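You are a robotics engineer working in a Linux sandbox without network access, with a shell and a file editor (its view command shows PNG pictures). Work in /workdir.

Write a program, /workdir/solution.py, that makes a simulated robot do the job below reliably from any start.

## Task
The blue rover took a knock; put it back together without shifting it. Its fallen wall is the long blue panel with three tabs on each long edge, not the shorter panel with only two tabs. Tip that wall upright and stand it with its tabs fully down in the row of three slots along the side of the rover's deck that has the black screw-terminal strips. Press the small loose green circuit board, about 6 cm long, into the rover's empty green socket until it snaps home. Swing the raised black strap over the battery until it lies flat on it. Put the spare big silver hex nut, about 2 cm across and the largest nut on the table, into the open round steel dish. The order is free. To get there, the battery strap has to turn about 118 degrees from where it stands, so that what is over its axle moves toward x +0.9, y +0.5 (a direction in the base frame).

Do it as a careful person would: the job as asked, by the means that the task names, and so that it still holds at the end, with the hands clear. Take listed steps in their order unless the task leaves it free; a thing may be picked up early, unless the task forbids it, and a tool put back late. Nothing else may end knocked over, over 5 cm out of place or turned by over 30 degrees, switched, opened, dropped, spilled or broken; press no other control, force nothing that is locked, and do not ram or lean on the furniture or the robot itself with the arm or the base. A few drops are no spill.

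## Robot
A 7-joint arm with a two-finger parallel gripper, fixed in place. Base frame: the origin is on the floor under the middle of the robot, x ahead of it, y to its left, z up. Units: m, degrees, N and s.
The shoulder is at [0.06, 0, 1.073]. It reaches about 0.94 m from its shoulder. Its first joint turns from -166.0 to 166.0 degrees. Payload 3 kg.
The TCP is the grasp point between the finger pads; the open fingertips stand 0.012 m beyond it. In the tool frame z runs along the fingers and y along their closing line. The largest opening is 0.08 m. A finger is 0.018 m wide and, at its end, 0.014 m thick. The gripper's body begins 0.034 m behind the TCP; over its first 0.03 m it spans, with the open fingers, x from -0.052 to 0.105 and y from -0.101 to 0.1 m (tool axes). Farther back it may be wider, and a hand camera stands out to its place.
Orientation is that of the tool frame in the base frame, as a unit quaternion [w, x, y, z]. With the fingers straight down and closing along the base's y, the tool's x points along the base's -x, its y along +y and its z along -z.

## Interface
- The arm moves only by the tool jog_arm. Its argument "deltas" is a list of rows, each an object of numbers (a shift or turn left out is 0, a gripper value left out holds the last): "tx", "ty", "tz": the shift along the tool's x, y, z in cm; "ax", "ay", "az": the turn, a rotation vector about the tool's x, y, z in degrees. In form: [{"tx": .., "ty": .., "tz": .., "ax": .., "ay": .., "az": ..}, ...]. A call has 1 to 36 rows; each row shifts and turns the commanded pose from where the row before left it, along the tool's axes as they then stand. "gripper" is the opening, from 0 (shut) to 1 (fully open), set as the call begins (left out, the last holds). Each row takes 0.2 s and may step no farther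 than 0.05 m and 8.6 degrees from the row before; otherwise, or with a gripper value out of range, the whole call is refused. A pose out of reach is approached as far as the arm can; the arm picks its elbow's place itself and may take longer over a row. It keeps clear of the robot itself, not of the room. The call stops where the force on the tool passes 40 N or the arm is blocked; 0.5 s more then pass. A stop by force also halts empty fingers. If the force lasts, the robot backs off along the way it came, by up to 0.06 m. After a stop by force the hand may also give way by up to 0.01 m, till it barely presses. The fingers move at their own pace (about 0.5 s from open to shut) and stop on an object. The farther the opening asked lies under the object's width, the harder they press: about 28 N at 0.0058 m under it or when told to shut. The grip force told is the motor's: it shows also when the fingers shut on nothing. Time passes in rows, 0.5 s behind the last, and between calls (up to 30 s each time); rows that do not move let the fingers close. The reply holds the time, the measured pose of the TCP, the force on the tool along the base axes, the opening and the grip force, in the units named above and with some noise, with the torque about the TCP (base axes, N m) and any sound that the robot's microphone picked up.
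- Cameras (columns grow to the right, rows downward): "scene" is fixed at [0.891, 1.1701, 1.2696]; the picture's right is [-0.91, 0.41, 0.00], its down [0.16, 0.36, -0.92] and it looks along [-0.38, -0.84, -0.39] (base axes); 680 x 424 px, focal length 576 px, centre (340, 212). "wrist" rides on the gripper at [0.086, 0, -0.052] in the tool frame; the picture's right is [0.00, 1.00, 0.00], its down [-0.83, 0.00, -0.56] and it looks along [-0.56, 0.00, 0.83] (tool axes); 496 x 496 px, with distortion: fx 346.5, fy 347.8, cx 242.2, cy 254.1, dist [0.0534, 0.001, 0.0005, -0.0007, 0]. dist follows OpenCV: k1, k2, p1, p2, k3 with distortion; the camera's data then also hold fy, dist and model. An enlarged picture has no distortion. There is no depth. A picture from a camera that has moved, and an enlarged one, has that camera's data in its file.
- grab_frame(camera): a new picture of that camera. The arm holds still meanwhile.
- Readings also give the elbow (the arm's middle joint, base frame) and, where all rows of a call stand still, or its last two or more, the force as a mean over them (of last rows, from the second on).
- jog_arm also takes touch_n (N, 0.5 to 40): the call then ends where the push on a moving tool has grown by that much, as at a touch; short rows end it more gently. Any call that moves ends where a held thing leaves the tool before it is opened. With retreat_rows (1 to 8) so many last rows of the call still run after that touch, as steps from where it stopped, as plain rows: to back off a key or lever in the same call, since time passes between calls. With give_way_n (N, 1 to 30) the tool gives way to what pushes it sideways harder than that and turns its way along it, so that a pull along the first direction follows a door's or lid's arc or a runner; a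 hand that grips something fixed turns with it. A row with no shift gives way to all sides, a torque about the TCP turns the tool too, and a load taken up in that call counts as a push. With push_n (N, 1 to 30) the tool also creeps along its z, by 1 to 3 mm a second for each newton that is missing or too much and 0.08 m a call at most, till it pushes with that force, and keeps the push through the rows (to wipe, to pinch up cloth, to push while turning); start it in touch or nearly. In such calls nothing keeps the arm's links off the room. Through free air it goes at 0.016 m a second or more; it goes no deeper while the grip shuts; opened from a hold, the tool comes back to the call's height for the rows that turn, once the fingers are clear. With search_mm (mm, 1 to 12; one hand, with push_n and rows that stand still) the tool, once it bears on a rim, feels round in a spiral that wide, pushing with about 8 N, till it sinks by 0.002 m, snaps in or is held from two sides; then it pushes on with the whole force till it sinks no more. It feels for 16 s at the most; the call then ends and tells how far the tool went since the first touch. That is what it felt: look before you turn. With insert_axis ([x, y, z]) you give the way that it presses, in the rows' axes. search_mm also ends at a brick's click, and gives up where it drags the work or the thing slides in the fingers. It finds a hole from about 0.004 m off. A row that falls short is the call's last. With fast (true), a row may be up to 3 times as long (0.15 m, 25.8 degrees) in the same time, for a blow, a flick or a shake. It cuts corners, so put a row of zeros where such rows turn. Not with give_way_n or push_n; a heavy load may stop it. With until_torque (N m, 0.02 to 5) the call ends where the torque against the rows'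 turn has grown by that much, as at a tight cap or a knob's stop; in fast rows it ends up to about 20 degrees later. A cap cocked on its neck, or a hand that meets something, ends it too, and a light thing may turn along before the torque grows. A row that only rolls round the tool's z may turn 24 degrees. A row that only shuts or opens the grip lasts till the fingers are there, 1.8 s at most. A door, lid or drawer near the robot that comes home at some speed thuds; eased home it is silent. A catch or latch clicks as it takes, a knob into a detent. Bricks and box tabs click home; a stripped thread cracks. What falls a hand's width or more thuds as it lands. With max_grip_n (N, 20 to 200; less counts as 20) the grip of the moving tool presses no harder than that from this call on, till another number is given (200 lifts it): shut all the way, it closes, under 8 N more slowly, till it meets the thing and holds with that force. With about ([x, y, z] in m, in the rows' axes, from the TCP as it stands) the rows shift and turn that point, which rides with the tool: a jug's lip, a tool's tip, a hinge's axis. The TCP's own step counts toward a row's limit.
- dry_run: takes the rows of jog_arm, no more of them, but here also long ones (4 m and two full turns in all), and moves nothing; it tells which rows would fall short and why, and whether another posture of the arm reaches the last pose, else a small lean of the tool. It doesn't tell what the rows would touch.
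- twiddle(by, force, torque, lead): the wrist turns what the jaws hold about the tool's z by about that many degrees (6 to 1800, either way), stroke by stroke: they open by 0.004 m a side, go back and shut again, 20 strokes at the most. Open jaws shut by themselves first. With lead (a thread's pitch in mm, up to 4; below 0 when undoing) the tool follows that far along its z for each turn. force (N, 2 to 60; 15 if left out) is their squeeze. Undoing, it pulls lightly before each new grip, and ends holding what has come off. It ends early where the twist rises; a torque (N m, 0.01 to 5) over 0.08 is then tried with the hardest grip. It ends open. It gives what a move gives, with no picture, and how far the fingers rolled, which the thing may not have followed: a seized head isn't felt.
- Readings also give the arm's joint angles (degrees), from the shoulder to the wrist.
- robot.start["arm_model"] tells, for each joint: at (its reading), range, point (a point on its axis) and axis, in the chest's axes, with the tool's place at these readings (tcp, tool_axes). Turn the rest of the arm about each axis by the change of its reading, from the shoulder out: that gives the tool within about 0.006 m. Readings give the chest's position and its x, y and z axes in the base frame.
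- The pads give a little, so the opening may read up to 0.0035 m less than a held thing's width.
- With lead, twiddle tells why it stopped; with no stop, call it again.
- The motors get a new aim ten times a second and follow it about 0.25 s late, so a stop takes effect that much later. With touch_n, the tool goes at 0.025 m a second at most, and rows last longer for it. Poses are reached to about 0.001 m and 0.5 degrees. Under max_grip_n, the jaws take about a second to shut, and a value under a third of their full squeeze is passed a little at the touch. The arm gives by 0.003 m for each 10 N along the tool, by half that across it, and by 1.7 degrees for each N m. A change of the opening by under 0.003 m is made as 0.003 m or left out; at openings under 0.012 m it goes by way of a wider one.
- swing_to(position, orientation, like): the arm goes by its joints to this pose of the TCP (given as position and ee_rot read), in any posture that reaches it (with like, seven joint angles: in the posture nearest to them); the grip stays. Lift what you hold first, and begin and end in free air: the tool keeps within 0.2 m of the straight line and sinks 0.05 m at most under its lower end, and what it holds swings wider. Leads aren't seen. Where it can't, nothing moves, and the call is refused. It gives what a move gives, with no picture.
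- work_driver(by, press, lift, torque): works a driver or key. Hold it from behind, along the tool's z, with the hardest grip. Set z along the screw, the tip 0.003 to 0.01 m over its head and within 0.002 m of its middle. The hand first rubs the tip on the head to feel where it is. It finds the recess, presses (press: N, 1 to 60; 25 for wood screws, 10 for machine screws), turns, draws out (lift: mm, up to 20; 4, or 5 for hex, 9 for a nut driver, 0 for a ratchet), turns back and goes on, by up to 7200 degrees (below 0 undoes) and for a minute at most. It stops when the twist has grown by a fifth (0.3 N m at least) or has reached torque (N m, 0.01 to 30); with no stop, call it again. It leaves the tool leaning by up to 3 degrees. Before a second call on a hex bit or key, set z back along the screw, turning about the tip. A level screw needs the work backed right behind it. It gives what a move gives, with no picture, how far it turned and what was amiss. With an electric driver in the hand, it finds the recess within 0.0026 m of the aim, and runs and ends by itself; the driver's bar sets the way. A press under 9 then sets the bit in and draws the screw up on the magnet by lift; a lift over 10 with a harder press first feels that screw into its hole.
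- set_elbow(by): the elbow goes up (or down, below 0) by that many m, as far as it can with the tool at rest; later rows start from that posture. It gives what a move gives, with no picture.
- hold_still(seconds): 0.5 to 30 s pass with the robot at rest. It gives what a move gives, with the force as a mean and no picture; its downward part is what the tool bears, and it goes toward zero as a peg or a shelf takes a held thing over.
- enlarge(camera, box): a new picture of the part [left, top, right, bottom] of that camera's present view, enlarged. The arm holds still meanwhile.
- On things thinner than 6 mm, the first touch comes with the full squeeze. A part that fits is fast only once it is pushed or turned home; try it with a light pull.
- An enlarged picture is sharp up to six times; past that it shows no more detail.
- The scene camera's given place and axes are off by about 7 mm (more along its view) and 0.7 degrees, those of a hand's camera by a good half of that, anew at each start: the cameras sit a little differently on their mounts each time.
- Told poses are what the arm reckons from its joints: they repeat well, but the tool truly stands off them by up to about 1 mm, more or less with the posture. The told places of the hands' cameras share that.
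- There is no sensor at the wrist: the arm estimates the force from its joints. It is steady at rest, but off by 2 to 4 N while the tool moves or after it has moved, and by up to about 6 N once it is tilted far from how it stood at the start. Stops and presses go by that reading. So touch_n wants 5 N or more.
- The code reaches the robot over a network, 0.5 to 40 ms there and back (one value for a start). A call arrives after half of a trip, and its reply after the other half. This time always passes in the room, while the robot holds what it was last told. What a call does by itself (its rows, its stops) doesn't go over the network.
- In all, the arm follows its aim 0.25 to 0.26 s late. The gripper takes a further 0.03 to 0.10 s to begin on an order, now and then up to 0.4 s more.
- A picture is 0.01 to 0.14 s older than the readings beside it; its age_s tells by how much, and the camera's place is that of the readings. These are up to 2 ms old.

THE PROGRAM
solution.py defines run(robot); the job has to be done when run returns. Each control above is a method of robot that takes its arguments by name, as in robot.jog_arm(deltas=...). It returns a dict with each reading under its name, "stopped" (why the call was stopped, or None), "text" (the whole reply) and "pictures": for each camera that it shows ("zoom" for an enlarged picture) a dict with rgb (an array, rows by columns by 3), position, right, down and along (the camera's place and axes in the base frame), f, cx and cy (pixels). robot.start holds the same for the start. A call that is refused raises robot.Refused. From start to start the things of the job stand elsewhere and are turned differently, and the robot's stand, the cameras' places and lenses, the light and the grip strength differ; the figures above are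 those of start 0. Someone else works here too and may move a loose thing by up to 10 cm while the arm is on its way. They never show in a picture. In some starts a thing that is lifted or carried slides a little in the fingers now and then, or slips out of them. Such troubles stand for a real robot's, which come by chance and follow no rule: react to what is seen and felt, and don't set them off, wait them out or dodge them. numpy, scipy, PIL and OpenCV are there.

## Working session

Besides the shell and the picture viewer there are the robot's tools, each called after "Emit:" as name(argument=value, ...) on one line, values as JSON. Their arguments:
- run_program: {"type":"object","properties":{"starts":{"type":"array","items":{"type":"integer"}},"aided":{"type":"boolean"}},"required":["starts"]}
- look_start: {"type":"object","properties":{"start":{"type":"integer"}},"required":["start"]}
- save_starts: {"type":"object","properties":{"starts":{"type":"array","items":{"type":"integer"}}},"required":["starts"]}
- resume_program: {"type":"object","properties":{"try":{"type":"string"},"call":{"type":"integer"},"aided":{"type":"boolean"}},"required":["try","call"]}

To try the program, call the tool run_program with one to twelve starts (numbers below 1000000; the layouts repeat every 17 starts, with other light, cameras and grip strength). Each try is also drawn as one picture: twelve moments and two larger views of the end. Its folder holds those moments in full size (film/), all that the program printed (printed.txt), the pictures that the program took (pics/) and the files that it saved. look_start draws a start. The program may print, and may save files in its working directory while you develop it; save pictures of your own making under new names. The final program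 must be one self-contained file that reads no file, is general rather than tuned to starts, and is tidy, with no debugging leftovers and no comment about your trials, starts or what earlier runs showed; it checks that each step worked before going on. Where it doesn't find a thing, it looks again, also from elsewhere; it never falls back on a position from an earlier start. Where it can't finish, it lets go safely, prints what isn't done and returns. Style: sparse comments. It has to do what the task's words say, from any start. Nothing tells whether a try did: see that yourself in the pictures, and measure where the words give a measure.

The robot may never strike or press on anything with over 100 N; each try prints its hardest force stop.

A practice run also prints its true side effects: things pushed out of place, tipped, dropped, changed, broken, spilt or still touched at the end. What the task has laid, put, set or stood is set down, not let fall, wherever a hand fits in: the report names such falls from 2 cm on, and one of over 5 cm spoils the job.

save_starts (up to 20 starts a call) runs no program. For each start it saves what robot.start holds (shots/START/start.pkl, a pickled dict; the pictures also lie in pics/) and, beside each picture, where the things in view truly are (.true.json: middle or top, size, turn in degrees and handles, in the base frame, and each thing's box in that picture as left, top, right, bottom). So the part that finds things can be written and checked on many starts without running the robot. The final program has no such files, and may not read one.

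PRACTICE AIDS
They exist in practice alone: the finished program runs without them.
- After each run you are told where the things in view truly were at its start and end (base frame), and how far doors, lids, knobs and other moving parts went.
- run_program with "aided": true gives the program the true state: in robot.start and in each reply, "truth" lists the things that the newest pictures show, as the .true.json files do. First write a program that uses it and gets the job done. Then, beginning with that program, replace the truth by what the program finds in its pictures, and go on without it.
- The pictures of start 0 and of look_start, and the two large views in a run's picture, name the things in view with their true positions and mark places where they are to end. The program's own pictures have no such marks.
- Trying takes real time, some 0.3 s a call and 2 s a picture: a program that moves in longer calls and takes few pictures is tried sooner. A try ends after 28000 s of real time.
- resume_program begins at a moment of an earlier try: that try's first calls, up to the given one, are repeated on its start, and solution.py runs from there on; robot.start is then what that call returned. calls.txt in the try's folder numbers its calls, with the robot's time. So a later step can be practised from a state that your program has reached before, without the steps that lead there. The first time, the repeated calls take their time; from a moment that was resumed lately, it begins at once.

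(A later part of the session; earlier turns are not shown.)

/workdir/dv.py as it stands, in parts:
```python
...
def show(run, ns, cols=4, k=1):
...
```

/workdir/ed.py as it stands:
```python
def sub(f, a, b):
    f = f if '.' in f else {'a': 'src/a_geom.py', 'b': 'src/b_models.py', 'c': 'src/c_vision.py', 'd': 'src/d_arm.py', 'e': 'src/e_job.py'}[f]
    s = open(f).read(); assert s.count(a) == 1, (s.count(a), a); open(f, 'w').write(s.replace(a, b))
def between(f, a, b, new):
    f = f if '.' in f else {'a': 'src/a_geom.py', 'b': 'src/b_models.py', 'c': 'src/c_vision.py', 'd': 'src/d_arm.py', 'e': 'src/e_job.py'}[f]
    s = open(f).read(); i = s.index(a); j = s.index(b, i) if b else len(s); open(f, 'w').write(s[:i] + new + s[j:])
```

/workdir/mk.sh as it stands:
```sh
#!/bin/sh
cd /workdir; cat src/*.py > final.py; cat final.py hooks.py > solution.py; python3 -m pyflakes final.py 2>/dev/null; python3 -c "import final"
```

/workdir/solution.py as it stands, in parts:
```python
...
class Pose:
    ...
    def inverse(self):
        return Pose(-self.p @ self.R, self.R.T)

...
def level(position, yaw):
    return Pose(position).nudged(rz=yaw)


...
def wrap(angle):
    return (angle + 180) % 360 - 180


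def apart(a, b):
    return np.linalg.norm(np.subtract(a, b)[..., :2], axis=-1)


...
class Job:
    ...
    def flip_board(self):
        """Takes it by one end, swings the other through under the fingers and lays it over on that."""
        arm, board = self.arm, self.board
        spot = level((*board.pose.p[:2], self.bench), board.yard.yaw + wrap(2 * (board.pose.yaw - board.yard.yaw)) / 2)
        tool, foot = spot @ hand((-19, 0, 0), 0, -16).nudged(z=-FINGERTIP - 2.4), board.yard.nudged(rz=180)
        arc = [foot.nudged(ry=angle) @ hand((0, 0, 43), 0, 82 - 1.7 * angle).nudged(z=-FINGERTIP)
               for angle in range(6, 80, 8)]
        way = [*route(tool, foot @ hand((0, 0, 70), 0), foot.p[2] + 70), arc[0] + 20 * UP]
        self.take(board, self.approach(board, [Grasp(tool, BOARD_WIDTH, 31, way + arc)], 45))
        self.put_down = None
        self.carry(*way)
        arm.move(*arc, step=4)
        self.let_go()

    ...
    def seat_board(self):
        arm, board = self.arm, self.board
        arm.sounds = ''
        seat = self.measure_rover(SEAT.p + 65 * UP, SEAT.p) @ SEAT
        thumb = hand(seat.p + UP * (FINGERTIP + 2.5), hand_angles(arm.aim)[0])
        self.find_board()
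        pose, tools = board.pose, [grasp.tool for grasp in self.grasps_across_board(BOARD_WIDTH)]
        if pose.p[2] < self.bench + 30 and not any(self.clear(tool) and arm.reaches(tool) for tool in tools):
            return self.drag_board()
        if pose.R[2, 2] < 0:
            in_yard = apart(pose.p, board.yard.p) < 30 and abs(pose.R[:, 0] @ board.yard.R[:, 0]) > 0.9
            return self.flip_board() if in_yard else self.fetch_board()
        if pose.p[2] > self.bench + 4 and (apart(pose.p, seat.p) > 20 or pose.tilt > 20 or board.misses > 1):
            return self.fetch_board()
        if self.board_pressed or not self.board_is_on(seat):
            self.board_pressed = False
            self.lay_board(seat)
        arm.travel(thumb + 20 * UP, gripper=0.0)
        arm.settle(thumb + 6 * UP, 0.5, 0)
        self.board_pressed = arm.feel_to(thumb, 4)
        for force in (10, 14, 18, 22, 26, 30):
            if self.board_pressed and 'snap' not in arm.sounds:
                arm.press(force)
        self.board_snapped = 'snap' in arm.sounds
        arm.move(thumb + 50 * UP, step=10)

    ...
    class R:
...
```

```bash
cd /workdir && python3 - <<'E'
from ed import *
sub('e', """            in_yard = apart(pose.p, board.yard.p) < 30 and abs(pose.R[:, 0] @ board.yard.R[:, 0]) > 0.9
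""", """            off = board.yard.inverse() @ pose
            in_yard = abs(off.p[0]) < 25 and abs(off.p[1]) < 5 and abs(off.R[1, 0]) < 0.07
""")
sub('e', """        spot = level((*board.pose.p[:2], self.bench), board.yard.yaw + wrap(2 * (board.pose.yaw - board.yard.yaw)) / 2)
""", """        spot = level((*board.pose.p[:2], self.bench), board.yard.yaw)
""")
E
./mk.sh && cat h_drop.py >> solution.py; echo "MODE='wall'; TRIES=8" >> solution.py
```

```text
(no output)
```

Emit:
run_program(starts=[0,3,5,7,11,14], aided=true)

```text
start 0: the program ran to its end; ended at 614 s after 389 calls; force stops 0; side effects: none; picture: runs/041_start0/film.png
truly, at the start (base frame, m): slotted wall panel middle [0.269, 0.518, 0.746], turned -60.0 degrees; far deck slots top [0.508, 0.282, 0.812], turned 120.0 degrees; rover chassis middle [0.574, 0.429, 0.805], turned 120.0 degrees; battery strap middle [0.61, 0.269, 0.88], turned to 120.0 degrees (shut -3.0, open 170.0); nut middle [0.403, 0.615, 0.744], turned 135.0 degrees; steel parts dish middle [0.322, 0.7, 0.752], turned -138.0 degrees; work lamp switch middle [0.113, 0.585, 0.774], slid to 0.008 (shut 0.0, open 0.008); work lamp cord middle [0.077, 0.701, 0.754]
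truly, at the end (base frame, m): slotted wall panel middle [0.512, 0.276, 0.849], turned 120.0 degrees; far deck slots top [0.508, 0.282, 0.812], turned 120.0 degrees; rover chassis middle [0.574, 0.429, 0.805], turned 120.0 degrees; battery strap middle [0.61, 0.269, 0.88], turned to 120.1 degrees (shut -3.0, open 170.0); nut middle [0.403, 0.615, 0.744], turned 135.0 degrees; steel parts dish middle [0.322, 0.7, 0.752], turned -138.0 degrees; rover battery middle [0.636, 0.307, 0.839], turned 120.0 degrees; light switch middle [0.585, 0.388, 0.837], slid to 0.0 (shut 0.0, open 0.003); reverse switch middle [0.588, 0.389, 0.837], slid to 0.0 (shut 0.0, open 0.003); test button middle [0.577, 0.404, 0.835], slid to -0.0 (shut 0.0, open 0.001); motor nut middle [0.595, 0.254, 0.827], turned 120.0 degrees; caster nut middle [0.553, 0.397, 0.827], turned 120.0 degrees; motor nut middle [0.573, 0.24, 0.827], turned 120.0 degrees; motor nut middle [0.611, 0.226, 0.827], turned 120.0 degrees; caster nut middle [0.601, 0.425, 0.827], turned 120.0 degrees; motor nut middle [0.587, 0.214, 0.827], turned 120.0 degrees
truly, parts that move: battery strap turns from -3 (shut) to 170 (open) degrees: 120 at the start, 120 to 120.1 on the way, 120.1 at the end; work lamp switch slides from 0 (shut) to 8 (open) mm: 8 at the start, 8 to 8 on the way, 8 at the end; drive wheel turns from 0 (shut) to 360 (open) degrees: 0 at the start, 0 to 0 on the way, 0 at the end; drive wheel turns from 0 (shut) to 360 (open) degrees: 0 at the start, 0 to 0 on the way, 0 at the end; drive wheel turns from 0 (shut) to 360 (open) degrees: 0 at the start, 0 to 0 on the way, 0 at the end; test button slides from 0 (shut) to 1 (open) mm: -0 at the start, -0 to -0 on the way, -0 at the end; brass wool slides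 from 0 (shut) to 11 (open) mm: -0 at the start, -0 to -0 on the way, -0 at the end; light switch slides from 0 (shut) to 3 (open) mm: 0 at the start, 0 to 0 on the way, 0 at the end
 est [-88.2 324.5 -78.6] x [0. 1. 0.] y [-1.  0.  0.] true (array([-88.2, 323.9, -78.9]), -90, 90)
T: the wall has left its place [-158.  332.  -28.]
 est [-105.5  251.3  -78.6] x [0. 1. 0.] y [-1.  0.  0.] true (array([-105.3,  250.6,  -78.9]), -90, 90)
 est [-87.6 325.5 -78.6] x [0.01 1.   0.  ] y [-1.    0.01  0.  ] true (array([-87.7, 324.8, -78.9]), -90, 90)
T: forced drop of wall at 207 [ -1. 199. 111.]
 est [  0.1 246.2 -15.7] x [-0.02 -0.92  0.38] y [0.01 0.38 0.92] true (array([ -0.3, 246.2, -14.9]), 89, 22)
 est [-45.1 324.2 -48.8] x [-0.01 -1.    0.  ] y [ 0. -0.  1.] true (array([-45.1, 324.3, -47.9]), 90, 0)
T: forced drop of wall at 100 [ -1.  93. 110.]
 est [ -0.9 109.2  36.4] x [-0. -1. -0.] y [-0. -0.  1.] true (array([ -1.4, 109.1,  37.1]), 90, 0)
 est [-45.9 323.9 -48.8] x [-0. -1.  0.] y [ 0. -0.  1.] true (array([-45.6, 323.4, -47.9]), 90, 0)
T: forced drop of wall at 39 [  0.  31. 111.]
 est [ 0.3 46.4 36.6] x [-0. -1.  0.] y [0. 0. 1.] true (array([ 0.5, 46.7, 37.1]), 90, 0)
 est [-45.7 323.8 -48.8] x [-0.01 -1.    0.  ] y [ 0. -0.  1.] true (array([-45.1, 324.3, -47.9]), 90, 0)
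None

start 3: the program ran to its end; ended at 497 s after 333 calls; force stops 1, the hardest at 40 N; side effects: none; picture: runs/041_start3/film.png
truly, at the start (base frame, m): slotted wall panel middle [0.269, 0.447, 0.746], turned -60.0 degrees; far deck slots top [0.508, 0.211, 0.812], turned 120.0 degrees; rover chassis middle [0.574, 0.358, 0.805], turned 120.0 degrees; battery strap middle [0.61, 0.198, 0.88], turned to 120.0 degrees (shut -3.0, open 170.0); nut middle [0.403, 0.544, 0.744], turned 135.0 degrees; steel parts dish middle [0.359, 0.651, 0.752], turned -41.0 degrees; work lamp switch middle [0.113, 0.515, 0.774], slid to 0.008 (shut 0.0, open 0.008); alcohol pad tin middle [0.184, 0.651, 0.749], turned 135.0 degrees; work lamp cord middle [0.077, 0.63, 0.754]; work lamp plug middle [-0.002, 0.641, 0.782], turned 135.0 degrees; brass wool middle [0.17, 0.735, 0.76], slid to -0.0 (shut 0.0, open 0.011); brass wool pot middle [0.17, 0.735, 0.752], turned 135.0 degrees; nail brush middle [0.297, 0.735, 0.757], turned -155.0 degrees; soldering station plug middle [-0.076, 0.716, 0.782], turned 135.0 degrees; controller module middle [0.446, 0.474, 0.742], turned 135.0 degrees; wire offcut middle [0.379, 0.716, 0.741], turned -116.0 degrees
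truly, at the end (base frame, m): slotted wall panel middle [0.512, 0.205, 0.849], turned 120.0 degrees; far deck slots top [0.508, 0.211, 0.812], turned 120.0 degrees; rover chassis middle [0.574, 0.358, 0.805], turned 120.0 degrees; battery strap middle [0.61, 0.198, 0.88], turned to 120.2 degrees (shut -3.0, open 170.0); nut middle [0.403, 0.544, 0.744], turned 135.0 degrees; steel parts dish middle [0.359, 0.651, 0.752], turned -41.0 degrees; rover battery middle [0.636, 0.236, 0.839], turned 120.0 degrees; light switch middle [0.585, 0.317, 0.837], slid to 0.0 (shut 0.0, open 0.003); reverse switch middle [0.588, 0.319, 0.837], slid to 0.0 (shut 0.0, open 0.003); test button middle [0.577, 0.333, 0.835], slid to -0.0 (shut 0.0, open 0.001); caster nut middle [0.553, 0.326, 0.827], turned 120.0 degrees; motor nut middle [0.574, 0.17, 0.827], turned 120.0 degrees; motor nut middle [0.611, 0.155, 0.827], turned 120.0 degrees; caster nut middle [0.601, 0.354, 0.827], turned 120.0 degrees; motor nut middle [0.587, 0.143, 0.827], turned 120.0 degrees; timber stand middle [0.63, 0.251, 0.776], turned 120.0 degrees
truly, parts that move: battery strap turns from -3 (shut) to 170 (open) degrees: 120 at the start, 120 to 120.2 on the way, 120.2 at the end; work lamp switch slides from 0 (shut) to 8 (open) mm: 8 at the start, 8 to 8 on the way, 8 at the end; brass wool slides from 0 (shut) to 11 (open) mm: -0 at the start, -0 to -0 on the way, -0 at the end; drive wheel turns from 0 (shut) to 360 (open) degrees: 0 at the start, 0 to 0 on the way, 0 at the end; drive wheel turns from 0 (shut) to 360 (open) degrees: 0 at the start, 0 to 0 on the way, 0 at the end; drive wheel turns from 0 (shut) to 360 (open) degrees: 0 at the start, 0 to 0 on the way, 0 at the end; test button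 slides from 0 (shut) to 1 (open) mm: -0 at the start, -0 to -0 on the way, -0 at the end; glue gun switch slides from 0 (shut) to 8 (open) mm: 0 at the start, 0 to 0 on the way, 0 at the end
 est [-86.4 324.5 -78.6] x [0.01 1.   0.  ] y [-1.    0.01  0.  ] true (array([-86.7, 324.1, -78.5]), -90, 90)
T: forced drop of wall at 221 [  1. 213. 112.]
 est [ -2.  255.  -17.4] x [ 0.02 -0.93  0.37] y [-0.01  0.37  0.93] true (array([ -1.7, 255.6, -16.5]), 91, 21)
 est [-43.9 323.9 -48.8] x [-0.01 -1.    0.  ] y [ 0. -0.  1.] true (array([-43.7, 324.3, -47.5]), 90, 0)
T: forced drop of wall at 84 [ -0.  75. 112.]
 est [ 0.6 91.2 36. ] x [-0. -1.  0.] y [0.01 0.   1.  ] true (array([ 1.1, 90.5, 37.5]), 90, 0)
T: forced drop of wall at 139 [-10. 147. 124.]
 est [  3.  134.5  36.3] x [-0. -1.  0.] y [0. 0. 1.] true (array([  3.6, 134.2,  37.5]), 90, 0)
T: a move ended early (stopped in row 4: the held thing left the tool; th [ -1. 157.  94.]
 est [  4.4 134.5  36.3] x [-0. -1.  0.] y [-0.  0.  1.] true (array([  5. , 134.6,  37.5]), 90, 0)
 est [-43.  322.9 -48.8] x [-0.01 -1.    0.  ] y [ 0. -0.  1.] true (array([-41.9, 323.3, -47.5]), 90, 0)
None

start 5: the program ran to its end; ended at 634 s after 417 calls; force stops 0; side effects: none; picture: runs/041_start5/film.png
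truly, at the start (base frame, m): slotted wall panel middle [0.234, 0.482, 0.746], turned -60.0 degrees; rover chassis middle [0.539, 0.393, 0.805], turned 120.0 degrees; battery strap middle [0.575, 0.234, 0.88], turned to 120.0 degrees (shut -3.0, open 170.0); nut middle [0.368, 0.58, 0.744], turned 135.0 degrees; steel parts dish middle [0.32, 0.685, 0.752], turned 142.0 degrees; motor nut middle [0.552, 0.179, 0.827], turned 120.0 degrees; motor nut middle [0.538, 0.205, 0.827], turned 120.0 degrees; motor nut middle [0.575, 0.19, 0.827], turned 120.0 degrees; motor nut middle [0.559, 0.219, 0.827], turned 120.0 degrees; drive wheel middle [0.52, 0.177, 0.778], turned to 0.0 degrees (shut 0.0, open 360.0); balance wire middle [0.657, 0.121, 0.798]; balance wire middle [0.66, 0.121, 0.799]; balance board middle [0.626, -0.004, 0.744], turned 135.0 degrees; balance wire middle [0.663, 0.123, 0.798]; balance wire middle [0.665, 0.124, 0.798]; balance board lead middle [0.66, -0.032, 0.746]
truly, at the end (base frame, m): slotted wall panel middle [0.476, 0.241, 0.849], turned 121.0 degrees; far deck slots top [0.473, 0.246, 0.812], turned 120.0 degrees; rover chassis middle [0.539, 0.393, 0.805], turned 120.0 degrees; battery strap middle [0.575, 0.234, 0.88], turned to 120.2 degrees (shut -3.0, open 170.0); nut middle [0.368, 0.58, 0.744], turned 135.0 degrees; steel parts dish middle [0.32, 0.685, 0.752], turned 142.0 degrees; rover battery middle [0.6, 0.271, 0.839], turned 120.0 degrees; light switch middle [0.55, 0.353, 0.837], slid to 0.0 (shut 0.0, open 0.003); reverse switch middle [0.552, 0.354, 0.837], slid to 0.0 (shut 0.0, open 0.003); test button middle [0.541, 0.369, 0.835], slid to -0.0 (shut 0.0, open 0.001); caster nut middle [0.518, 0.361, 0.827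], turned 120.0 degrees; motor nut middle [0.538, 0.205, 0.827], turned 120.0 degrees; motor nut middle [0.575, 0.19, 0.827], turned 120.0 degrees; caster nut middle [0.566, 0.389, 0.827], turned 120.0 degrees; motor nut middle [0.552, 0.179, 0.827], turned 120.0 degrees; timber stand middle [0.595, 0.286, 0.776], turned 120.0 degrees
truly, parts that move: battery strap turns from -3 (shut) to 170 (open) degrees: 120 at the start, 120 to 120.2 on the way, 120.2 at the end; drive wheel turns from 0 (shut) to 360 (open) degrees: 0 at the start, 0 to 0 on the way, 0 at the end; test button slides from 0 (shut) to 1 (open) mm: -0 at the start, -0 to -0 on the way, -0 at the end; work lamp switch slides from 0 (shut) to 8 (open) mm: 8 at the start, 8 to 8 on the way, 8 at the end; brass wool slides from 0 (shut) to 11 (open) mm: -0 at the start, -0 to -0 on the way, -0 at the end; drive wheel turns from 0 (shut) to 360 (open) degrees: 0 at the start, 0 to 0 on the way, 0 at the end; drive wheel turns from 0 (shut) to 360 (open) degrees: 0 at the start, 0 to 0 on the way, 0 at the end; light switch slides from 0 (shut) to 3 (open) mm: 0 at the start, 0 to 0 on the way, 0 at the end
 est [-88.8 324.4 -78.6] x [0.01 1.   0.  ] y [-1.    0.01  0.  ] true (array([-89.3, 321.8, -78.4]), -90, 90)
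T: forced drop of wall at 130 [ -1. 121. 111.]
 est [ -0.2 137.8  37. ] x [-0.01 -1.   -0.  ] y [-0. -0.  1.] true (array([ -0.6, 137.6,  37.6]), 90, 0)
 est [-46.8 324.5 -48.8] x [-0.01 -1.    0.  ] y [ 0. -0.  1.] true (array([-46.6, 323.7, -47.4]), 90, 0)
T: forced drop of wall at 108 [ -0. 101. 111.]
 est [  0.5 115.2  36.9] x [-0. -1.  0.] y [-0.01  0.    1.  ] true (array([ -0.3, 114.3,  37.6]), 90, 0)
 est [-45.6 326.  -48.8] x [-0.01 -1.    0.  ] y [ 0. -0.  1.] true (array([-45.6, 325.4, -47.4]), 90, 0)
T: forced drop of wall at 12 [ -1.   5. 113.]
 est [-0.2 19.3 37. ] x [ 0. -1.  0.] y [-0.  0.  1.] true (array([-1.2, 18.9, 37.6]), 90, 0)
T: a move ended early (stopped in row 5: the held thing left the tool; th [-7. 57. 93.]
 est [-0.1 21.2 36.7] x [-0. -1.  0.] y [0. 0. 1.] true (array([-0.2, 20.6, 37.6]), 90, 0)
 est [-46.9 323.8 -48.8] x [-0.02 -1.    0.  ] y [ 0. -0.  1.] true (array([-47.1, 322.8, -47.4]), 89, 0)
None

start 7: the program ran to its end; ended at 717 s after 479 calls; force stops 2, the hardest at 40 N; side effects: stand was pushed out of place; picture: runs/041_start7/film.png
truly, at the start (base frame, m): slotted wall panel middle [0.198, 0.447, 0.746], turned -60.0 degrees; far deck slots top [0.438, 0.211, 0.812], turned 120.0 degrees; rover chassis middle [0.504, 0.358, 0.805], turned 120.0 degrees; battery strap middle [0.54, 0.198, 0.88], turned to 120.0 degrees (shut -3.0, open 170.0); nut middle [0.332, 0.544, 0.744], turned 135.0 degrees; steel parts dish middle [0.238, 0.606, 0.752], turned -43.0 degrees; motor nut middle [0.503, 0.17, 0.827], turned 120.0 degrees; motor nut middle [0.517, 0.143, 0.827], turned 120.0 degrees; motor nut middle [0.524, 0.183, 0.827], turned 120.0 degrees; motor nut middle [0.54, 0.155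, 0.827], turned 120.0 degrees; rover battery middle [0.565, 0.236, 0.839], turned 120.0 degrees; drive wheel middle [0.484, 0.142, 0.778], turned to 0.0 degrees (shut 0.0, open 360.0); caster nut middle [0.482, 0.326, 0.827], turned 120.0 degrees; balance wire middle [0.622, 0.085, 0.798]; motor nut middle [0.637, 0.245, 0.827], turned 120.0 degrees; balance wire middle [0.625, 0.086, 0.799]
truly, at the end (base frame, m): slotted wall panel middle [0.234, 0.474, 0.86], turned 117.0 degrees; rover chassis middle [0.38, 0.517, 0.805], turned 116.0 degrees; battery strap middle [0.403, 0.355, 0.881], turned to 120.2 degrees (shut -3.0, open 170.0); nut middle [0.332, 0.544, 0.744], turned 135.0 degrees; steel parts dish middle [0.238, 0.606, 0.752], turned -43.0 degrees; cell button middle [0.822, -0.005, 0.759], slid to -0.0 (shut 0.0, open 0.002); tape lock middle [0.832, 0.239, 0.782], slid to 0.0 (shut 0.0, open 0.006); main switch middle [0.704, 0.18, 0.774], slid to 0.0 (shut 0.0, open 0.01); small parts bag middle [0.794, 0.166, 0.745], its own corners [[0.813, 0.184, 0.74], [0.779, 0.186, 0.742], [0.789, 0.156, 0.766], [0.797, 0.142, 0.74]], 83% lying open; tape measure middle [0.819, 0.212, 0.76], turned 120.0 degrees; start button middle [0.704, -0.057, 0.788], slid to -0.0 (shut 0.0, open 0.002); cell checker middle [0.834, -0.035, 0.748], turned 135.0 degrees; charger mode switch middle [0.733, -0.087, 0.789], slid to 0.0 (shut 0.0, open 0.01); charge current dial middle [0.763, -0.115, 0.793], turned to 0.0 degrees (shut 0.0, open 180.0); tape hook middle [0.815, 0.243, 0.76], slid to -0.0 (shut 0.0, open 0.058); wire offcut middle [0.949, 0.076, 0.741], turned 93.0 degrees
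truly, parts that move: battery strap turns from -3 (shut) to 170 (open) degrees: 120 at the start, 120 to 120.2 on the way, 120.2 at the end; drive wheel turns from 0 (shut) to 360 (open) degrees: 0 at the start, 0 to 7.6 on the way, 7.6 at the end; test button slides from 0 (shut) to 1 (open) mm: -0 at the start, -0 to -0 on the way, -0 at the end; work lamp switch slides from 0 (shut) to 8 (open) mm: 8 at the start, 8 to 8 on the way, 8 at the end; brass wool slides from 0 (shut) to 11 (open) mm: -0 at the start, -0 to -0 on the way, -0 at the end; drive wheel turns from 0 (shut) to 360 (open) degrees: 0 at the start, 0 to 0 on the way, 0 at the end; drive wheel turns from 0 (shut) to 360 (open) degrees: 0 at the start, 0 to 0 on the way, 0 at the end; reverse switch slides from 0 (shut) to 3 (open) mm: -0 at the start, -0 to -0 on the way, 0 at the end
 est [-85.  326.  -78.6] x [0. 1. 0.] y [-1.  0.  0.] true (array([-86.5, 325.6, -78.7]), -91, 90)
T: the wall has left its place [-154.  334.  -27.]
 est [-92.8 263.3 -78.6] x [0. 1. 0.] y [-1.  0.  0.] true (array([-93.1, 263.2, -78.7]), -91, 90)
 est [-84.2 327.4 -78.6] x [0. 1. 0.] y [-1.  0.  0.] true (array([-84.6, 326.8, -78.7]), -91, 90)
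T: forced drop of wall at 248 [ -1. 240. 112.]
 est [ -0.4 247.6 -15.8] x [ 0.   -0.93  0.38] y [-0.    0.38  0.93] true (array([  0. , 247.8, -15.7]), 89, 22)
 est [-41.8 324.8 -48.8] x [ 0. -1.  0.] y [0. 0. 1.] true (array([-42. , 326. , -47.7]), 89, 0)
T: forced drop of wall at 5 [ -0.  -3. 111.]
 est [-4.  13.5 36.9] x [-0.01 -1.    0.  ] y [0.11 0.   0.99] true (array([-1.1, 13.8, 37.3]), 89, 0)
T: forced drop of wall at 129 [-16. 136. 125.]
 est [-16.9 119.3  36.8] x [ 0.   -1.   -0.03] y [ 0.06 -0.03  1.  ] true (array([-16.6, 119.4,  37.3]), 90, 4)
T: a move ended early (stopped in row 23: the force on the tool passed it [-41. 329.  65.]
 est [-41.7 330.7  32.1] x [-0.04 -1.   -0.02] y [ 0.01 -0.02  1.  ] true (array([-41.7, 330.5,  35.3]), 86, 2)
T: the wall was not found [ 262. -305.  210.]
 est [-41.7 330.7  32.1] x [-0.04 -1.   -0.02] y [ 0.01 -0.02  1.  ] true (array([-41.7, 330.5,  35.3]), 86, 2)
T: the wall was not found [ 262. -305.  210.]
 est [-41.7 330.7  32.1] x [-0.04 -1.   -0.02] y [ 0.01 -0.02  1.  ] true (array([-41.7, 330.5,  35.3]), 86, 2)
T: the wall was not found [ 263. -305.  210.]
the wall was not found

start 11: the program ran to its end; ended at 746 s after 476 calls; force stops 0; side effects: none; picture: runs/041_start11/film.png
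truly, at the start (base frame, m): slotted wall panel middle [0.198, 0.447, 0.746], turned -60.0 degrees; far deck slots top [0.438, 0.211, 0.812], turned 120.0 degrees; rover chassis middle [0.504, 0.358, 0.805], turned 120.0 degrees; battery strap middle [0.54, 0.198, 0.88], turned to 120.0 degrees (shut -3.0, open 170.0); nut middle [0.332, 0.544, 0.744], turned 135.0 degrees; steel parts dish middle [0.279, 0.64, 0.752], turned 49.0 degrees; motor nut middle [0.503, 0.17, 0.827], turned 120.0 degrees; motor nut middle [0.517, 0.143, 0.827], turned 120.0 degrees; motor nut middle [0.524, 0.183, 0.827], turned 120.0 degrees; motor nut middle [0.54, 0.155, 0.827], turned 120.0 degrees; rover battery middle [0.565, 0.236, 0.839], turned 120.0 degrees; drive wheel middle [0.484, 0.142, 0.778], turned to 0.0 degrees (shut 0.0, open 360.0); caster nut middle [0.482, 0.326, 0.827], turned 120.0 degrees; balance wire middle [0.622, 0.085, 0.798]; balance wire middle [0.625, 0.086, 0.799]; balance wire middle [0.627, 0.088, 0.798]
truly, at the end (base frame, m): slotted wall panel middle [0.24, 0.468, 0.777], turned 120.0 degrees; far deck slots top [0.438, 0.211, 0.812], turned 120.0 degrees; rover chassis middle [0.504, 0.358, 0.805], turned 120.0 degrees; battery strap middle [0.54, 0.198, 0.88], turned to 120.1 degrees (shut -3.0, open 170.0); nut middle [0.332, 0.544, 0.744], turned 135.0 degrees; steel parts dish middle [0.28, 0.64, 0.752], turned 48.0 degrees; controller module middle [0.375, 0.474, 0.742], turned 135.0 degrees; alcohol pad tin middle [0.113, 0.651, 0.749], turned 135.0 degrees; nail brush middle [0.226, 0.735, 0.757], turned -155.0 degrees; work lamp cord middle [0.006, 0.63, 0.754]; brass wool middle [0.099, 0.735, 0.76], slid to -0.0 (shut 0.0,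 open 0.011); brass wool pot middle [0.099, 0.735, 0.752], turned 135.0 degrees; work lamp plug middle [-0.073, 0.641, 0.782], turned 135.0 degrees; wire offcut middle [0.486, 0.715, 0.741], turned 100.0 degrees; timber stand middle [0.559, 0.251, 0.776], turned 120.0 degrees; solder reel middle [0.225, 0.847, 0.77], turned 135.0 degrees
truly, parts that move: battery strap turns from -3 (shut) to 170 (open) degrees: 120 at the start, 120 to 120.1 on the way, 120.1 at the end; drive wheel turns from 0 (shut) to 360 (open) degrees: 0 at the start, 0 to 0 on the way, 0 at the end; test button slides from 0 (shut) to 1 (open) mm: -0 at the start, -0 to -0 on the way, -0 at the end; brass wool slides from 0 (shut) to 11 (open) mm: -0 at the start, -0 to -0 on the way, -0 at the end; work lamp switch slides from 0 (shut) to 8 (open) mm: 8 at the start, 8 to 8 on the way, 8 at the end; drive wheel turns from 0 (shut) to 360 (open) degrees: 0 at the start, 0 to 0 on the way, 0 at the end; drive wheel turns from 0 (shut) to 360 (open) degrees: 0 at the start, 0 to 0 on the way, 0 at the end; reverse switch slides from 0 (shut) to 3 (open) mm: 0 at the start, 0 to 0 on the way, 0 at the end
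 est [-85.4 325.9 -78.6] x [0.01 1.   0.  ] y [-1.    0.01  0.  ] true (array([-87.9, 325.4, -79.6]), -90, 90)
T: the wall has left its place [-155.  333.  -27.]
 est [ -3.3 308.9 -78.6] x [-0.06  1.    0.  ] y [-1.   -0.06  0.  ] true (array([ -4.4, 307.6, -79.6]), -86, 90)
 est [-85.3 326.3 -78.6] x [0.01 1.   0.  ] y [-1.    0.01  0.  ] true (array([-86.5, 325.8, -79.6]), -90, 90)
T: forced drop of wall at 292 [ -1. 284. 109.]
 est [ 27.  298.  -78.6] x [ 0.1 -1.   0. ] y [1.  0.1 0. ] true (array([ 25.9, 297.9, -78.6]), 96, 89)
 est [-85.  326.1 -78.6] x [-0.  1.  0.] y [-1. -0.  0.] true (array([-85.7, 325.3, -79.6]), -90, 90)
T: forced drop of wall at 84 [ -3.  76. 110.]
 est [-1.7 88.9 36.6] x [-0. -1.  0.] y [-0.01  0.    1.  ] true (array([-2.7, 89.7, 36.4]), 90, 0)
 est [-40.8 326.4 -48.8] x [-0.01 -1.    0.  ] y [ 0. -0.  1.] true (array([-42.1, 326.3, -48.6]), 90, 0)
T: forced drop of wall at 80 [ -0.  72. 111.]
 est [-0.  87.2 36.4] x [-0. -1.  0.] y [-0.  0.  1.] true (array([-0.6, 87.3, 36.4]), 90, 0)
T: a move ended early (stopped in row 4: the held thing left the tool; th [ -4. 105.  92.]
 est [-0.4 86.5 36.5] x [ 0. -1. -0.] y [-0. -0.  1.] true (array([-1.1, 86.4, 36.4]), 91, 0)
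 est [-42.4 325.8 -48.8] x [ 0. -1.  0.] y [0. 0. 1.] true (array([-43.5, 326. , -48.6]), 91, 0)
T: a move ended early (stopped in row 3: the held thing left the tool; th [-43. 324.  10.]
 est [-40.9 322.3 -48.8] x [ 0.02 -1.    0.  ] y [0. 0. 1.] true (array([-42.4, 321.9, -48.6]), 92, 0)
T: the wall has slid in the fingers [  0. 158.  83.]
 est [-40.5 322.  -48.8] x [ 0. -1.  0.] y [0. 0. 1.] true (array([-41.6, 321.4, -48.6]), 90, 0)
T: the wall has slid in the fingers [  0. 322.  83.]
the wall has slid in the fingers

start 14: the program ran to its end; ended at 621 s after 393 calls; force stops 0; side effects: none; picture: runs/041_start14/film.png
truly, at the start (base frame, m): slotted wall panel middle [0.198, 0.518, 0.746], turned -60.0 degrees; far deck slots top [0.438, 0.282, 0.812], turned 120.0 degrees; rover chassis middle [0.504, 0.429, 0.805], turned 120.0 degrees; battery strap middle [0.54, 0.269, 0.88], turned to 120.0 degrees (shut -3.0, open 170.0); nut middle [0.332, 0.615, 0.744], turned 135.0 degrees; steel parts dish middle [0.332, 0.728, 0.752], turned 135.0 degrees; caster nut middle [0.482, 0.397, 0.827], turned 120.0 degrees; rover battery middle [0.565, 0.307, 0.839], turned 120.0 degrees; motor nut middle [0.503, 0.241, 0.827], turned 120.0 degrees; motor nut middle [0.524, 0.254, 0.827], turned 120.0 degrees; motor nut middle [0.517, 0.214, 0.827], turned 120.0 degrees; motor nut middle [0.54, 0.226, 0.827], turned 120.0 degrees; motor nut middle [0.637, 0.316, 0.827], turned 120.0 degrees; timber stand middle [0.559, 0.321, 0.776], turned 120.0 degrees; drive wheel middle [0.484, 0.212, 0.778], turned to 0.0 degrees (shut 0.0, open 360.0); motor nut middle [0.653, 0.289, 0.827], turned 120.0 degrees
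truly, at the end (base frame, m): slotted wall panel middle [0.441, 0.276, 0.849], turned 120.0 degrees; far deck slots top [0.438, 0.282, 0.812], turned 120.0 degrees; rover chassis middle [0.504, 0.429, 0.805], turned 120.0 degrees; battery strap middle [0.54, 0.269, 0.88], turned to 120.2 degrees (shut -3.0, open 170.0); nut middle [0.332, 0.615, 0.744], turned 135.0 degrees; steel parts dish middle [0.332, 0.728, 0.752], turned 135.0 degrees; rover battery middle [0.565, 0.307, 0.839], turned 120.0 degrees; light switch middle [0.514, 0.388, 0.837], slid to 0.0 (shut 0.0, open 0.003); reverse switch middle [0.517, 0.389, 0.837], slid to 0.0 (shut 0.0, open 0.003); test button middle [0.506, 0.404, 0.835], slid to -0.0 (shut 0.0, open 0.001); motor nut middle [0.524, 0.254, 0.827], turned 120.0 degrees; caster nut middle [0.482, 0.397, 0.827], turned 120.0 degrees; motor nut middle [0.503, 0.241, 0.827], turned 120.0 degrees; caster nut middle [0.53, 0.425, 0.827], turned 120.0 degrees; motor nut middle [0.54, 0.226, 0.827], turned 120.0 degrees; motor nut middle [0.517, 0.214, 0.827], turned 120.0 degrees
truly, parts that move: battery strap turns from -3 (shut) to 170 (open) degrees: 120 at the start, 120 to 120.2 on the way, 120.2 at the end; drive wheel turns from 0 (shut) to 360 (open) degrees: 0 at the start, 0 to 0 on the way, 0 at the end; test button slides from 0 (shut) to 1 (open) mm: -0 at the start, -0 to -0 on the way, -0 at the end; brass wool slides from 0 (shut) to 11 (open) mm: -0 at the start, -0 to -0 on the way, -0 at the end; work lamp switch slides from 0 (shut) to 8 (open) mm: 8 at the start, 8 to 8 on the way, 8 at the end; drive wheel turns from 0 (shut) to 360 (open) degrees: 0 at the start, 0 to 0 on the way, 0 at the end; drive wheel turns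 from 0 (shut) to 360 (open) degrees: 0 at the start, 0 to 0 on the way, 0 at the end; glue gun switch slides from 0 (shut) to 8 (open) mm: 0 at the start, 0 to 0 on the way, 0 at the end
 est [-84.8 324.8 -78.6] x [0.01 1.   0.  ] y [-1.    0.01  0.  ] true (array([-85.3, 326.2, -79. ]), -91, 90)
T: the wall has left its place [-154.  331.  -28.]
 est [-55.8 233.4 -78.6] x [-0.  1.  0.] y [-1. -0.  0.] true (array([-57.1, 232.7, -79. ]), -91, 90)
 est [-82.2 325.4 -78.6] x [0.41 0.91 0.  ] y [-0.91  0.41  0.  ] true (array([-83.6, 325.2, -79. ]), -115, 90)
T: the wall did not stay where it was put [-65. 302. 218.]
 est [-82.6 325.3 -78.6] x [0.41 0.91 0.  ] y [-0.91  0.41  0.  ] true (array([-83.6, 325.2, -79. ]), -115, 90)
 est [-83.5 325.3 -78.6] x [0.01 1.   0.  ] y [-1.    0.01  0.  ] true (array([-84.5, 325.7, -79. ]), -91, 90)
T: forced drop of wall at 256 [  1. 248. 111.]
 est [ -3.9 257.6 -17.1] x [ 0.03 -0.93  0.36] y [-0.01  0.36  0.93] true (array([ -3.7, 258. , -17. ]), 91, 21)
 est [-42.  324.3 -48.8] x [ 0. -1.  0.] y [0. 0. 1.] true (array([-41.9, 324.9, -48. ]), 89, 0)
T: forced drop of wall at 61 [  0.  52. 112.]
 est [ 0.2 67.6 37. ] x [ 0. -1.  0.] y [0.01 0.   1.  ] true (array([ 0.9, 68. , 37. ]), 89, 0)
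T: forced drop of wall at 148 [-15. 156. 123.]
 est [-12.9 140.3  37. ] x [ 0.01 -1.    0.  ] y [0. 0. 1.] true (array([-13.1, 140.3,  37. ]), 90, 0)
T: a move ended early (stopped in row 11: the held thing left the tool; t [-32. 256.  93.]
 est [-26.4 252.5 -16.3] x [ 0.03 -0.93  0.37] y [-0.02  0.37  0.93] true (array([-26.5, 252.9, -16. ]), 91, 22)
 est [-41.1 324.9 -48.8] x [-0. -1.  0.] y [ 0. -0.  1.] true (array([-41.4, 325.7, -48. ]), 89, 0)
None
```

```bash
cd /workdir && grep -n -B9 -A6 "passed its limit" runs/041_start7/trace.txt | cut -c1-210 | sed 's/(the readings.*one//' | head -60; echo; grep -n -B5 -A4 "passed its limit" runs/041_start3/trace.txt | cut -c1-260 | sed 's/(the readings.*one//'
```

```text
96-v48 grip (0) at [354.9 320.1 950. ] j33,14 F[-0.6  0.1  1. ] gap 0.0 
97-v48 grip (7.00) at [354.9 320.1 950. ] j33,14 F[-0.6  0.1  1. ] gap 6.0 
98-v48 wall_is_home () -> False
99-   fit wall v50 0.71 <[362.81 304.82 861.58] z[-0.86 -0.51  0.06] yaw-59.17>
100-v53 trace_wall True <[-16.86 119.32  36.84] z[-1.   -0.01  0.06] yaw-89.73> x[ 0.   -1.   -0.03]
101-v53 find_wall None <[-16.86 119.32  36.84] z[-1.   -0.01  0.06] yaw-89.73> x[ 0.   -1.   -0.03]
102-v53 feel_to True err [-0.31 -1.13  1.34] [-0.25  0.01  0.03] at [365.7 305.8 891.5] j44,0 F[-2.  -0.2  1. ] gap 36.2 
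103-v53 grip (0) at [365.  305.6 891.4] j44,0 F[-2.4 -0.6  1. ] gap 12.6 
104-v53 take (wall) -> None
105:  !! None stopped in row 23: the force on the tool passed its limit at 40 N  at [235.5 473.2 890.2] j61,8 F[-0.6 -2.1 -2.6] 
106:shift_wall() RAISED Trouble('a move ended early (stopped in row 23: the force on the tool passed its limit at 40 N )')
107:stand_wall() RAISED Trouble('a move ended early (stopped in row 23: the force on the tool passed its limit at 40 N )')
108-v53 grip (0) at [235.4 473.2 890.1] j61,8 F[ 0.2 -2.2 -3.6] gap 13.1 
109:  !! None stopped in row 4: the force on the tool passed its limit at 40 N  at [234.4 474.4 886.7] j61,8 F[ 1.5 -1.8 -4. ] g
110-v53 grip (20.00) at [234.6 473.9 888.4] j61,8 F[-0.4 -0.3  2.3] gap 19.6 
111-v53 wall_is_home () -> False
112-  unreachable <[ 195.01  495.12 1034.89] z[ 0.53 -0.19 -0.83] yaw-20.15> 0 []
113-  unreachable <[ 191.61  461.45 1034.89] z[ 0.51  0.24 -0.83] yaw24.85> 0 []
114-   fit wall v55 0.24 <[295.42 414.22 746.09] z[0. 0. 1.] yaw116.68>
115-   fit wall v56 0.27 <[414.2  561.23 746.09] z[-0.  0. -1.] yaw-153.59>

49-v30 find_wall None <[-43.94 323.9  -48.8 ] z[-1.    0.01  0.  ] yaw-90.59> x[-0.01 -1.    0.  ]
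50-   fit rover v31 0.95 <[507.83 211.17 824.43] z[0. 0. 1.] yaw30.53>
51-v33 measure_rover <[-0.17 -0.19 -0.09] z[0. 0. 1.] yaw0.11>
52-   fit wall v34 1.00 <[305.42 468.39 775.72] z[-0.87 -0.5   0.  ] yaw-60.01>
53-v34 feel_to True err [-0.17  0.11  0.32] [-0.06 -0.1   0.09] at [305.6 468.3 806.9] j96,-31 F[-0.2  0.3  1. ] gap 40.0 
54:  !! None stopped in row 1: the force on the tool passed its limit at 40 N  at [305.5 468.4 807.4] j96,-31 F[ 1.4  0.2 -0.6] gap 12.4 row 1: the force on the tool passe
55-v34 grip (0) at [305.5 468.4 807.4] j96,-31 F[ 1.4  0.2 -0.6] gap 12.4 row 1: the force on the tool passe
56-v34 take (wall) -> None
57-  pattern 0 0 0.94 at0 0.94
58-  pattern 0 0 0.90 at0 0.90
```

View /workdir/runs/041_start7/film.png

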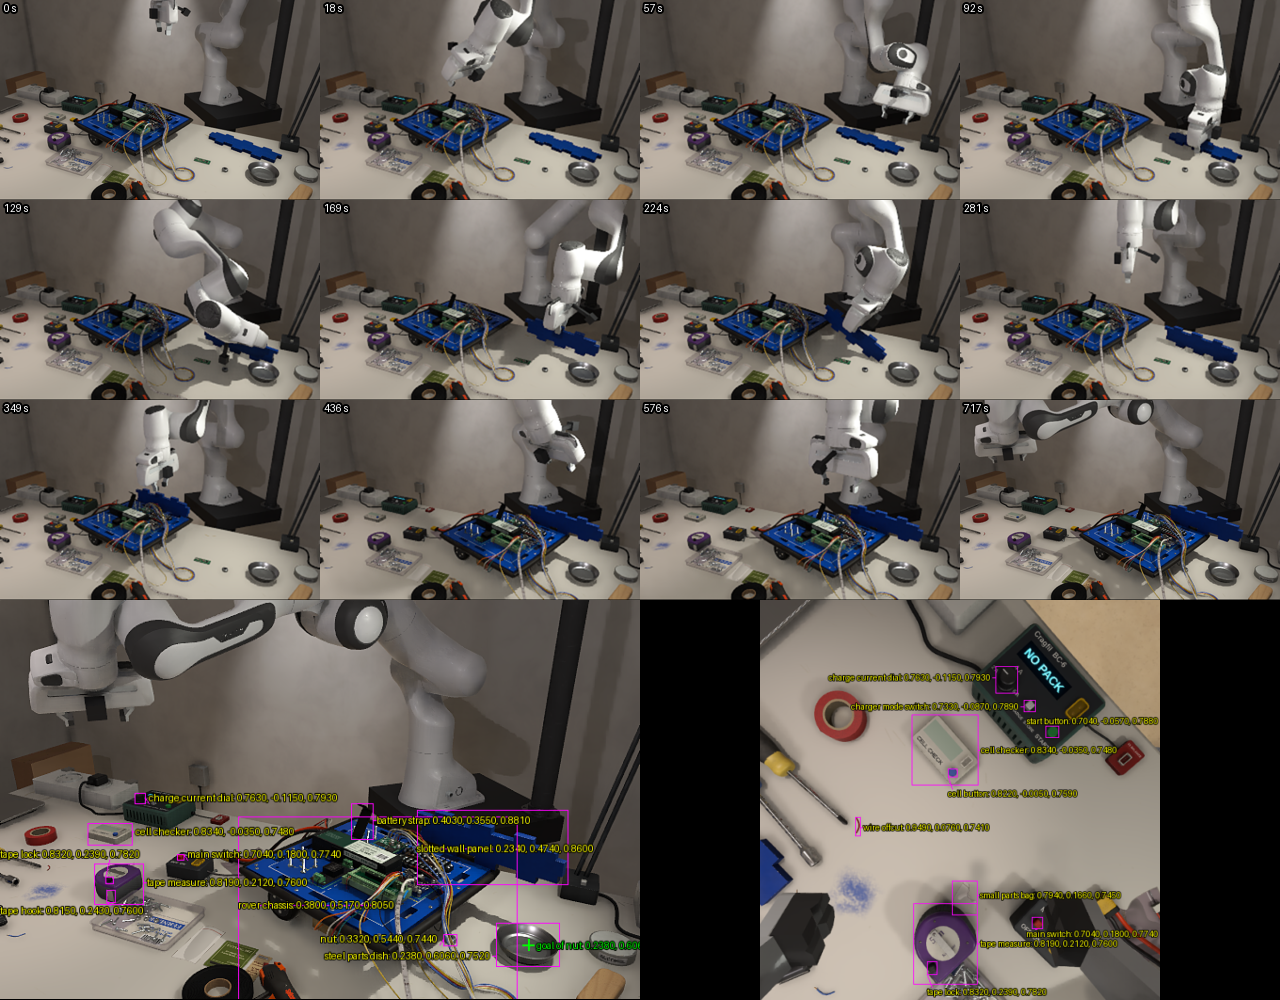

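```bash
cd /workdir && python3 -c "
from dv import *
show((41,7),[50,51,52,53],4,0.8)
"; awk '$2>370 && $2<425' runs/041_start7/calls.txt | tr '\n' ';'; grep -n "^v53" runs/041_start7/joints.txt
```

```text
235 376.2 s jog_arm;236 377.2 s hold_still;237 377.3 s grab_frame;238 377.3 s dry_run;239 380.6 s jog_arm;240 381.7 s hold_still;241 381.7 s grab_frame;242 381.7 s dry_run;243 385.1 s jog_arm;244 386.1 s hold_still;245 386.1 s grab_frame;246 386.2 s dry_run;247 389.5 s jog_arm;248 390.6 s hold_still;249 390.6 s grab_frame;250 397.4 s grab_frame;251 397.5 s dry_run;252 401.2 s jog_arm;253 407.7 s jog_arm;254 408.7 s jog_arm;255 409.6 s jog_arm;256 414.6 s jog_arm;257 415.3 s jog_arm;258 416.6 s jog_arm;259 418.5 s jog_arm;260 420.1 s jog_arm;261 420.1 s dry_run;57:v53 r526 az42 z1028 rel[155.  -0.] j[  48   -1   -6  126    0   55 -155] elbow[ 118   52 1390]
```

View /workdir/v/m.png

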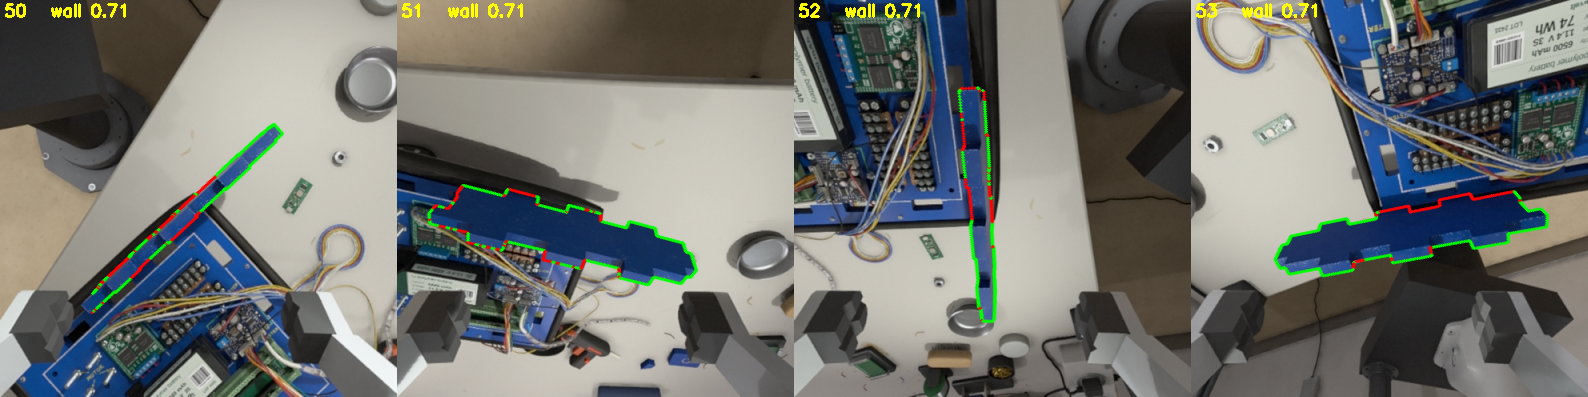

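```bash
cd /workdir && cat > solution.py <<'E'
import numpy as np, cv2
from scipy.spatial.transform import Rotation
def run(robot):
    r = robot.start
    ims = []
    def show(tag, r):
        z = robot.enlarge(camera='scene', box=[300, 140, 620, 340])
        ims.append(cv2.resize(z['pictures']['zoom']['rgb'][..., ::-1], (560, 350)))
        print(tag, r['position'], r['ft_force'], r['width'], [(t['name'][:8], np.round(t['centre'], 3).tolist(), t.get('tilt')) for t in z.get('truth', []) if t['name'] in ('rover chassis', 'slotted wall panel')])
    def go(d, n):
        w, x, y, z = r['ee_rot']; R = Rotation.from_quat([x, y, z, w]).as_matrix()
        s = R.T @ np.array(d) / 10 / n
        return robot.jog_arm(deltas=[dict(tx=s[0], ty=s[1], tz=s[2])] * n)
    show('start', r)
    for i, d in enumerate([(0, 0, 10), (0, 0, 15), (-12, 16, 0), (-24, 32, 0), (-24, 32, 0)]):
        show(d, go(d, 3))
    cv2.imwrite('steps.png', np.vstack([np.hstack(ims[:3]), np.hstack(ims[3:])]))
E
```

```text
(no output)
```

Emit:
resume_program(try="041_start7", call=254, aided=true)

```text
start 7: the program ran to its end; ended at 415 s after 11 calls; force stops 0; side effects: rover was pushed out of place; stand was pushed out of place; wall panel is still touched; picture: runs/042_start7/film.png
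truly, at the start (base frame, m): slotted wall panel middle [0.198, 0.447, 0.746], turned -60.0 degrees; far deck slots top [0.438, 0.211, 0.812], turned 120.0 degrees; rover chassis middle [0.504, 0.358, 0.805], turned 120.0 degrees; battery strap middle [0.54, 0.198, 0.88], turned to 120.0 degrees (shut -3.0, open 170.0); nut middle [0.332, 0.544, 0.744], turned 135.0 degrees; steel parts dish middle [0.238, 0.606, 0.752], turned -43.0 degrees; motor nut middle [0.503, 0.17, 0.827], turned 120.0 degrees; motor nut middle [0.517, 0.143, 0.827], turned 120.0 degrees; motor nut middle [0.524, 0.183, 0.827], turned 120.0 degrees; motor nut middle [0.54, 0.155, 0.827], turned 120.0 degrees; rover battery middle [0.565, 0.236, 0.839], turned 120.0 degrees; drive wheel middle [0.484, 0.142, 0.778], turned to 0.0 degrees (shut 0.0, open 360.0); caster nut middle [0.482, 0.326, 0.827], turned 120.0 degrees; balance wire middle [0.622, 0.085, 0.798]; motor nut middle [0.637, 0.245, 0.827], turned 120.0 degrees; balance wire middle [0.625, 0.086, 0.799]
truly, at the end (base frame, m): slotted wall panel middle [0.302, 0.385, 0.882], turned 118.0 degrees; rover chassis middle [0.442, 0.433, 0.816], turned 117.0 degrees; battery strap middle [0.476, 0.271, 0.887], turned to 120.2 degrees (shut -3.0, open 170.0); nut middle [0.332, 0.544, 0.744], turned 135.0 degrees; steel parts dish middle [0.238, 0.606, 0.752], turned -43.0 degrees; motor nut middle [0.434, 0.244, 0.836], turned 117.0 degrees; controller module middle [0.375, 0.474, 0.742], turned 135.0 degrees; rover battery middle [0.5, 0.307, 0.844], turned 117.0 degrees; motor nut middle [0.446, 0.217, 0.835], turned 117.0 degrees; timber stand middle [0.511, 0.304, 0.776], turned 119.0 degrees; work lamp switch middle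 [0.042, 0.515, 0.774], slid to 0.008 (shut 0.0, open 0.008); drive wheel middle [0.625, 0.326, 0.774], turned to 0.0 degrees (shut 0.0, open 360.0); balance wire middle [0.552, 0.155, 0.799]; balance wire middle [0.56, 0.158, 0.799]; alcohol pad tin middle [0.113, 0.651, 0.749], turned 135.0 degrees; wire offcut middle [0.308, 0.716, 0.741], turned -116.0 degrees
truly, parts that move: battery strap turns from -3 (shut) to 170 (open) degrees: 120 at the start, 120 to 120.2 on the way, 120.2 at the end; drive wheel turns from 0 (shut) to 360 (open) degrees: 0 at the start, 0 to 0 on the way, 0 at the end; work lamp switch slides from 0 (shut) to 8 (open) mm: 8 at the start, 8 to 8 on the way, 8 at the end
start [0.3652, 0.3056, 0.8915] [-2.4, -0.6, 1.0] 0.0126 [('slotted ', [0.363, 0.306, 0.862], 4), ('rover ch', [0.504, 0.358, 0.805], 0)]
(0, 0, 10) [0.366, 0.3049, 0.8973] [3.0, 0.4, -8.8] 0.0126 [('slotted ', [0.363, 0.305, 0.868], 5), ('rover ch', [0.504, 0.358, 0.807], 1)]
(0, 0, 15) [0.3649, 0.3043, 0.9108] [1.4, -1.5, -10.9] 0.0126 [('slotted ', [0.361, 0.305, 0.881], 7), ('rover ch', [0.498, 0.359, 0.814], 4)]
(-12, 16, 0) [0.3532, 0.32, 0.9119] [2.4, -2.1, -9.3] 0.0126 [('slotted ', [0.35, 0.321, 0.882], 6), ('rover ch', [0.489, 0.372, 0.815], 4)]
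(-24, 32, 0) [0.3294, 0.352, 0.9127] [2.0, -2.8, -10.2] 0.0126 [('slotted ', [0.326, 0.353, 0.883], 7), ('rover ch', [0.465, 0.402, 0.816], 4)]
(-24, 32, 0) [0.3055, 0.3845, 0.9124] [0.8, -3.7, -8.6] 0.0129 [('slotted ', [0.302, 0.385, 0.882], 6), ('rover ch', [0.442, 0.433, 0.816], 4)]
```

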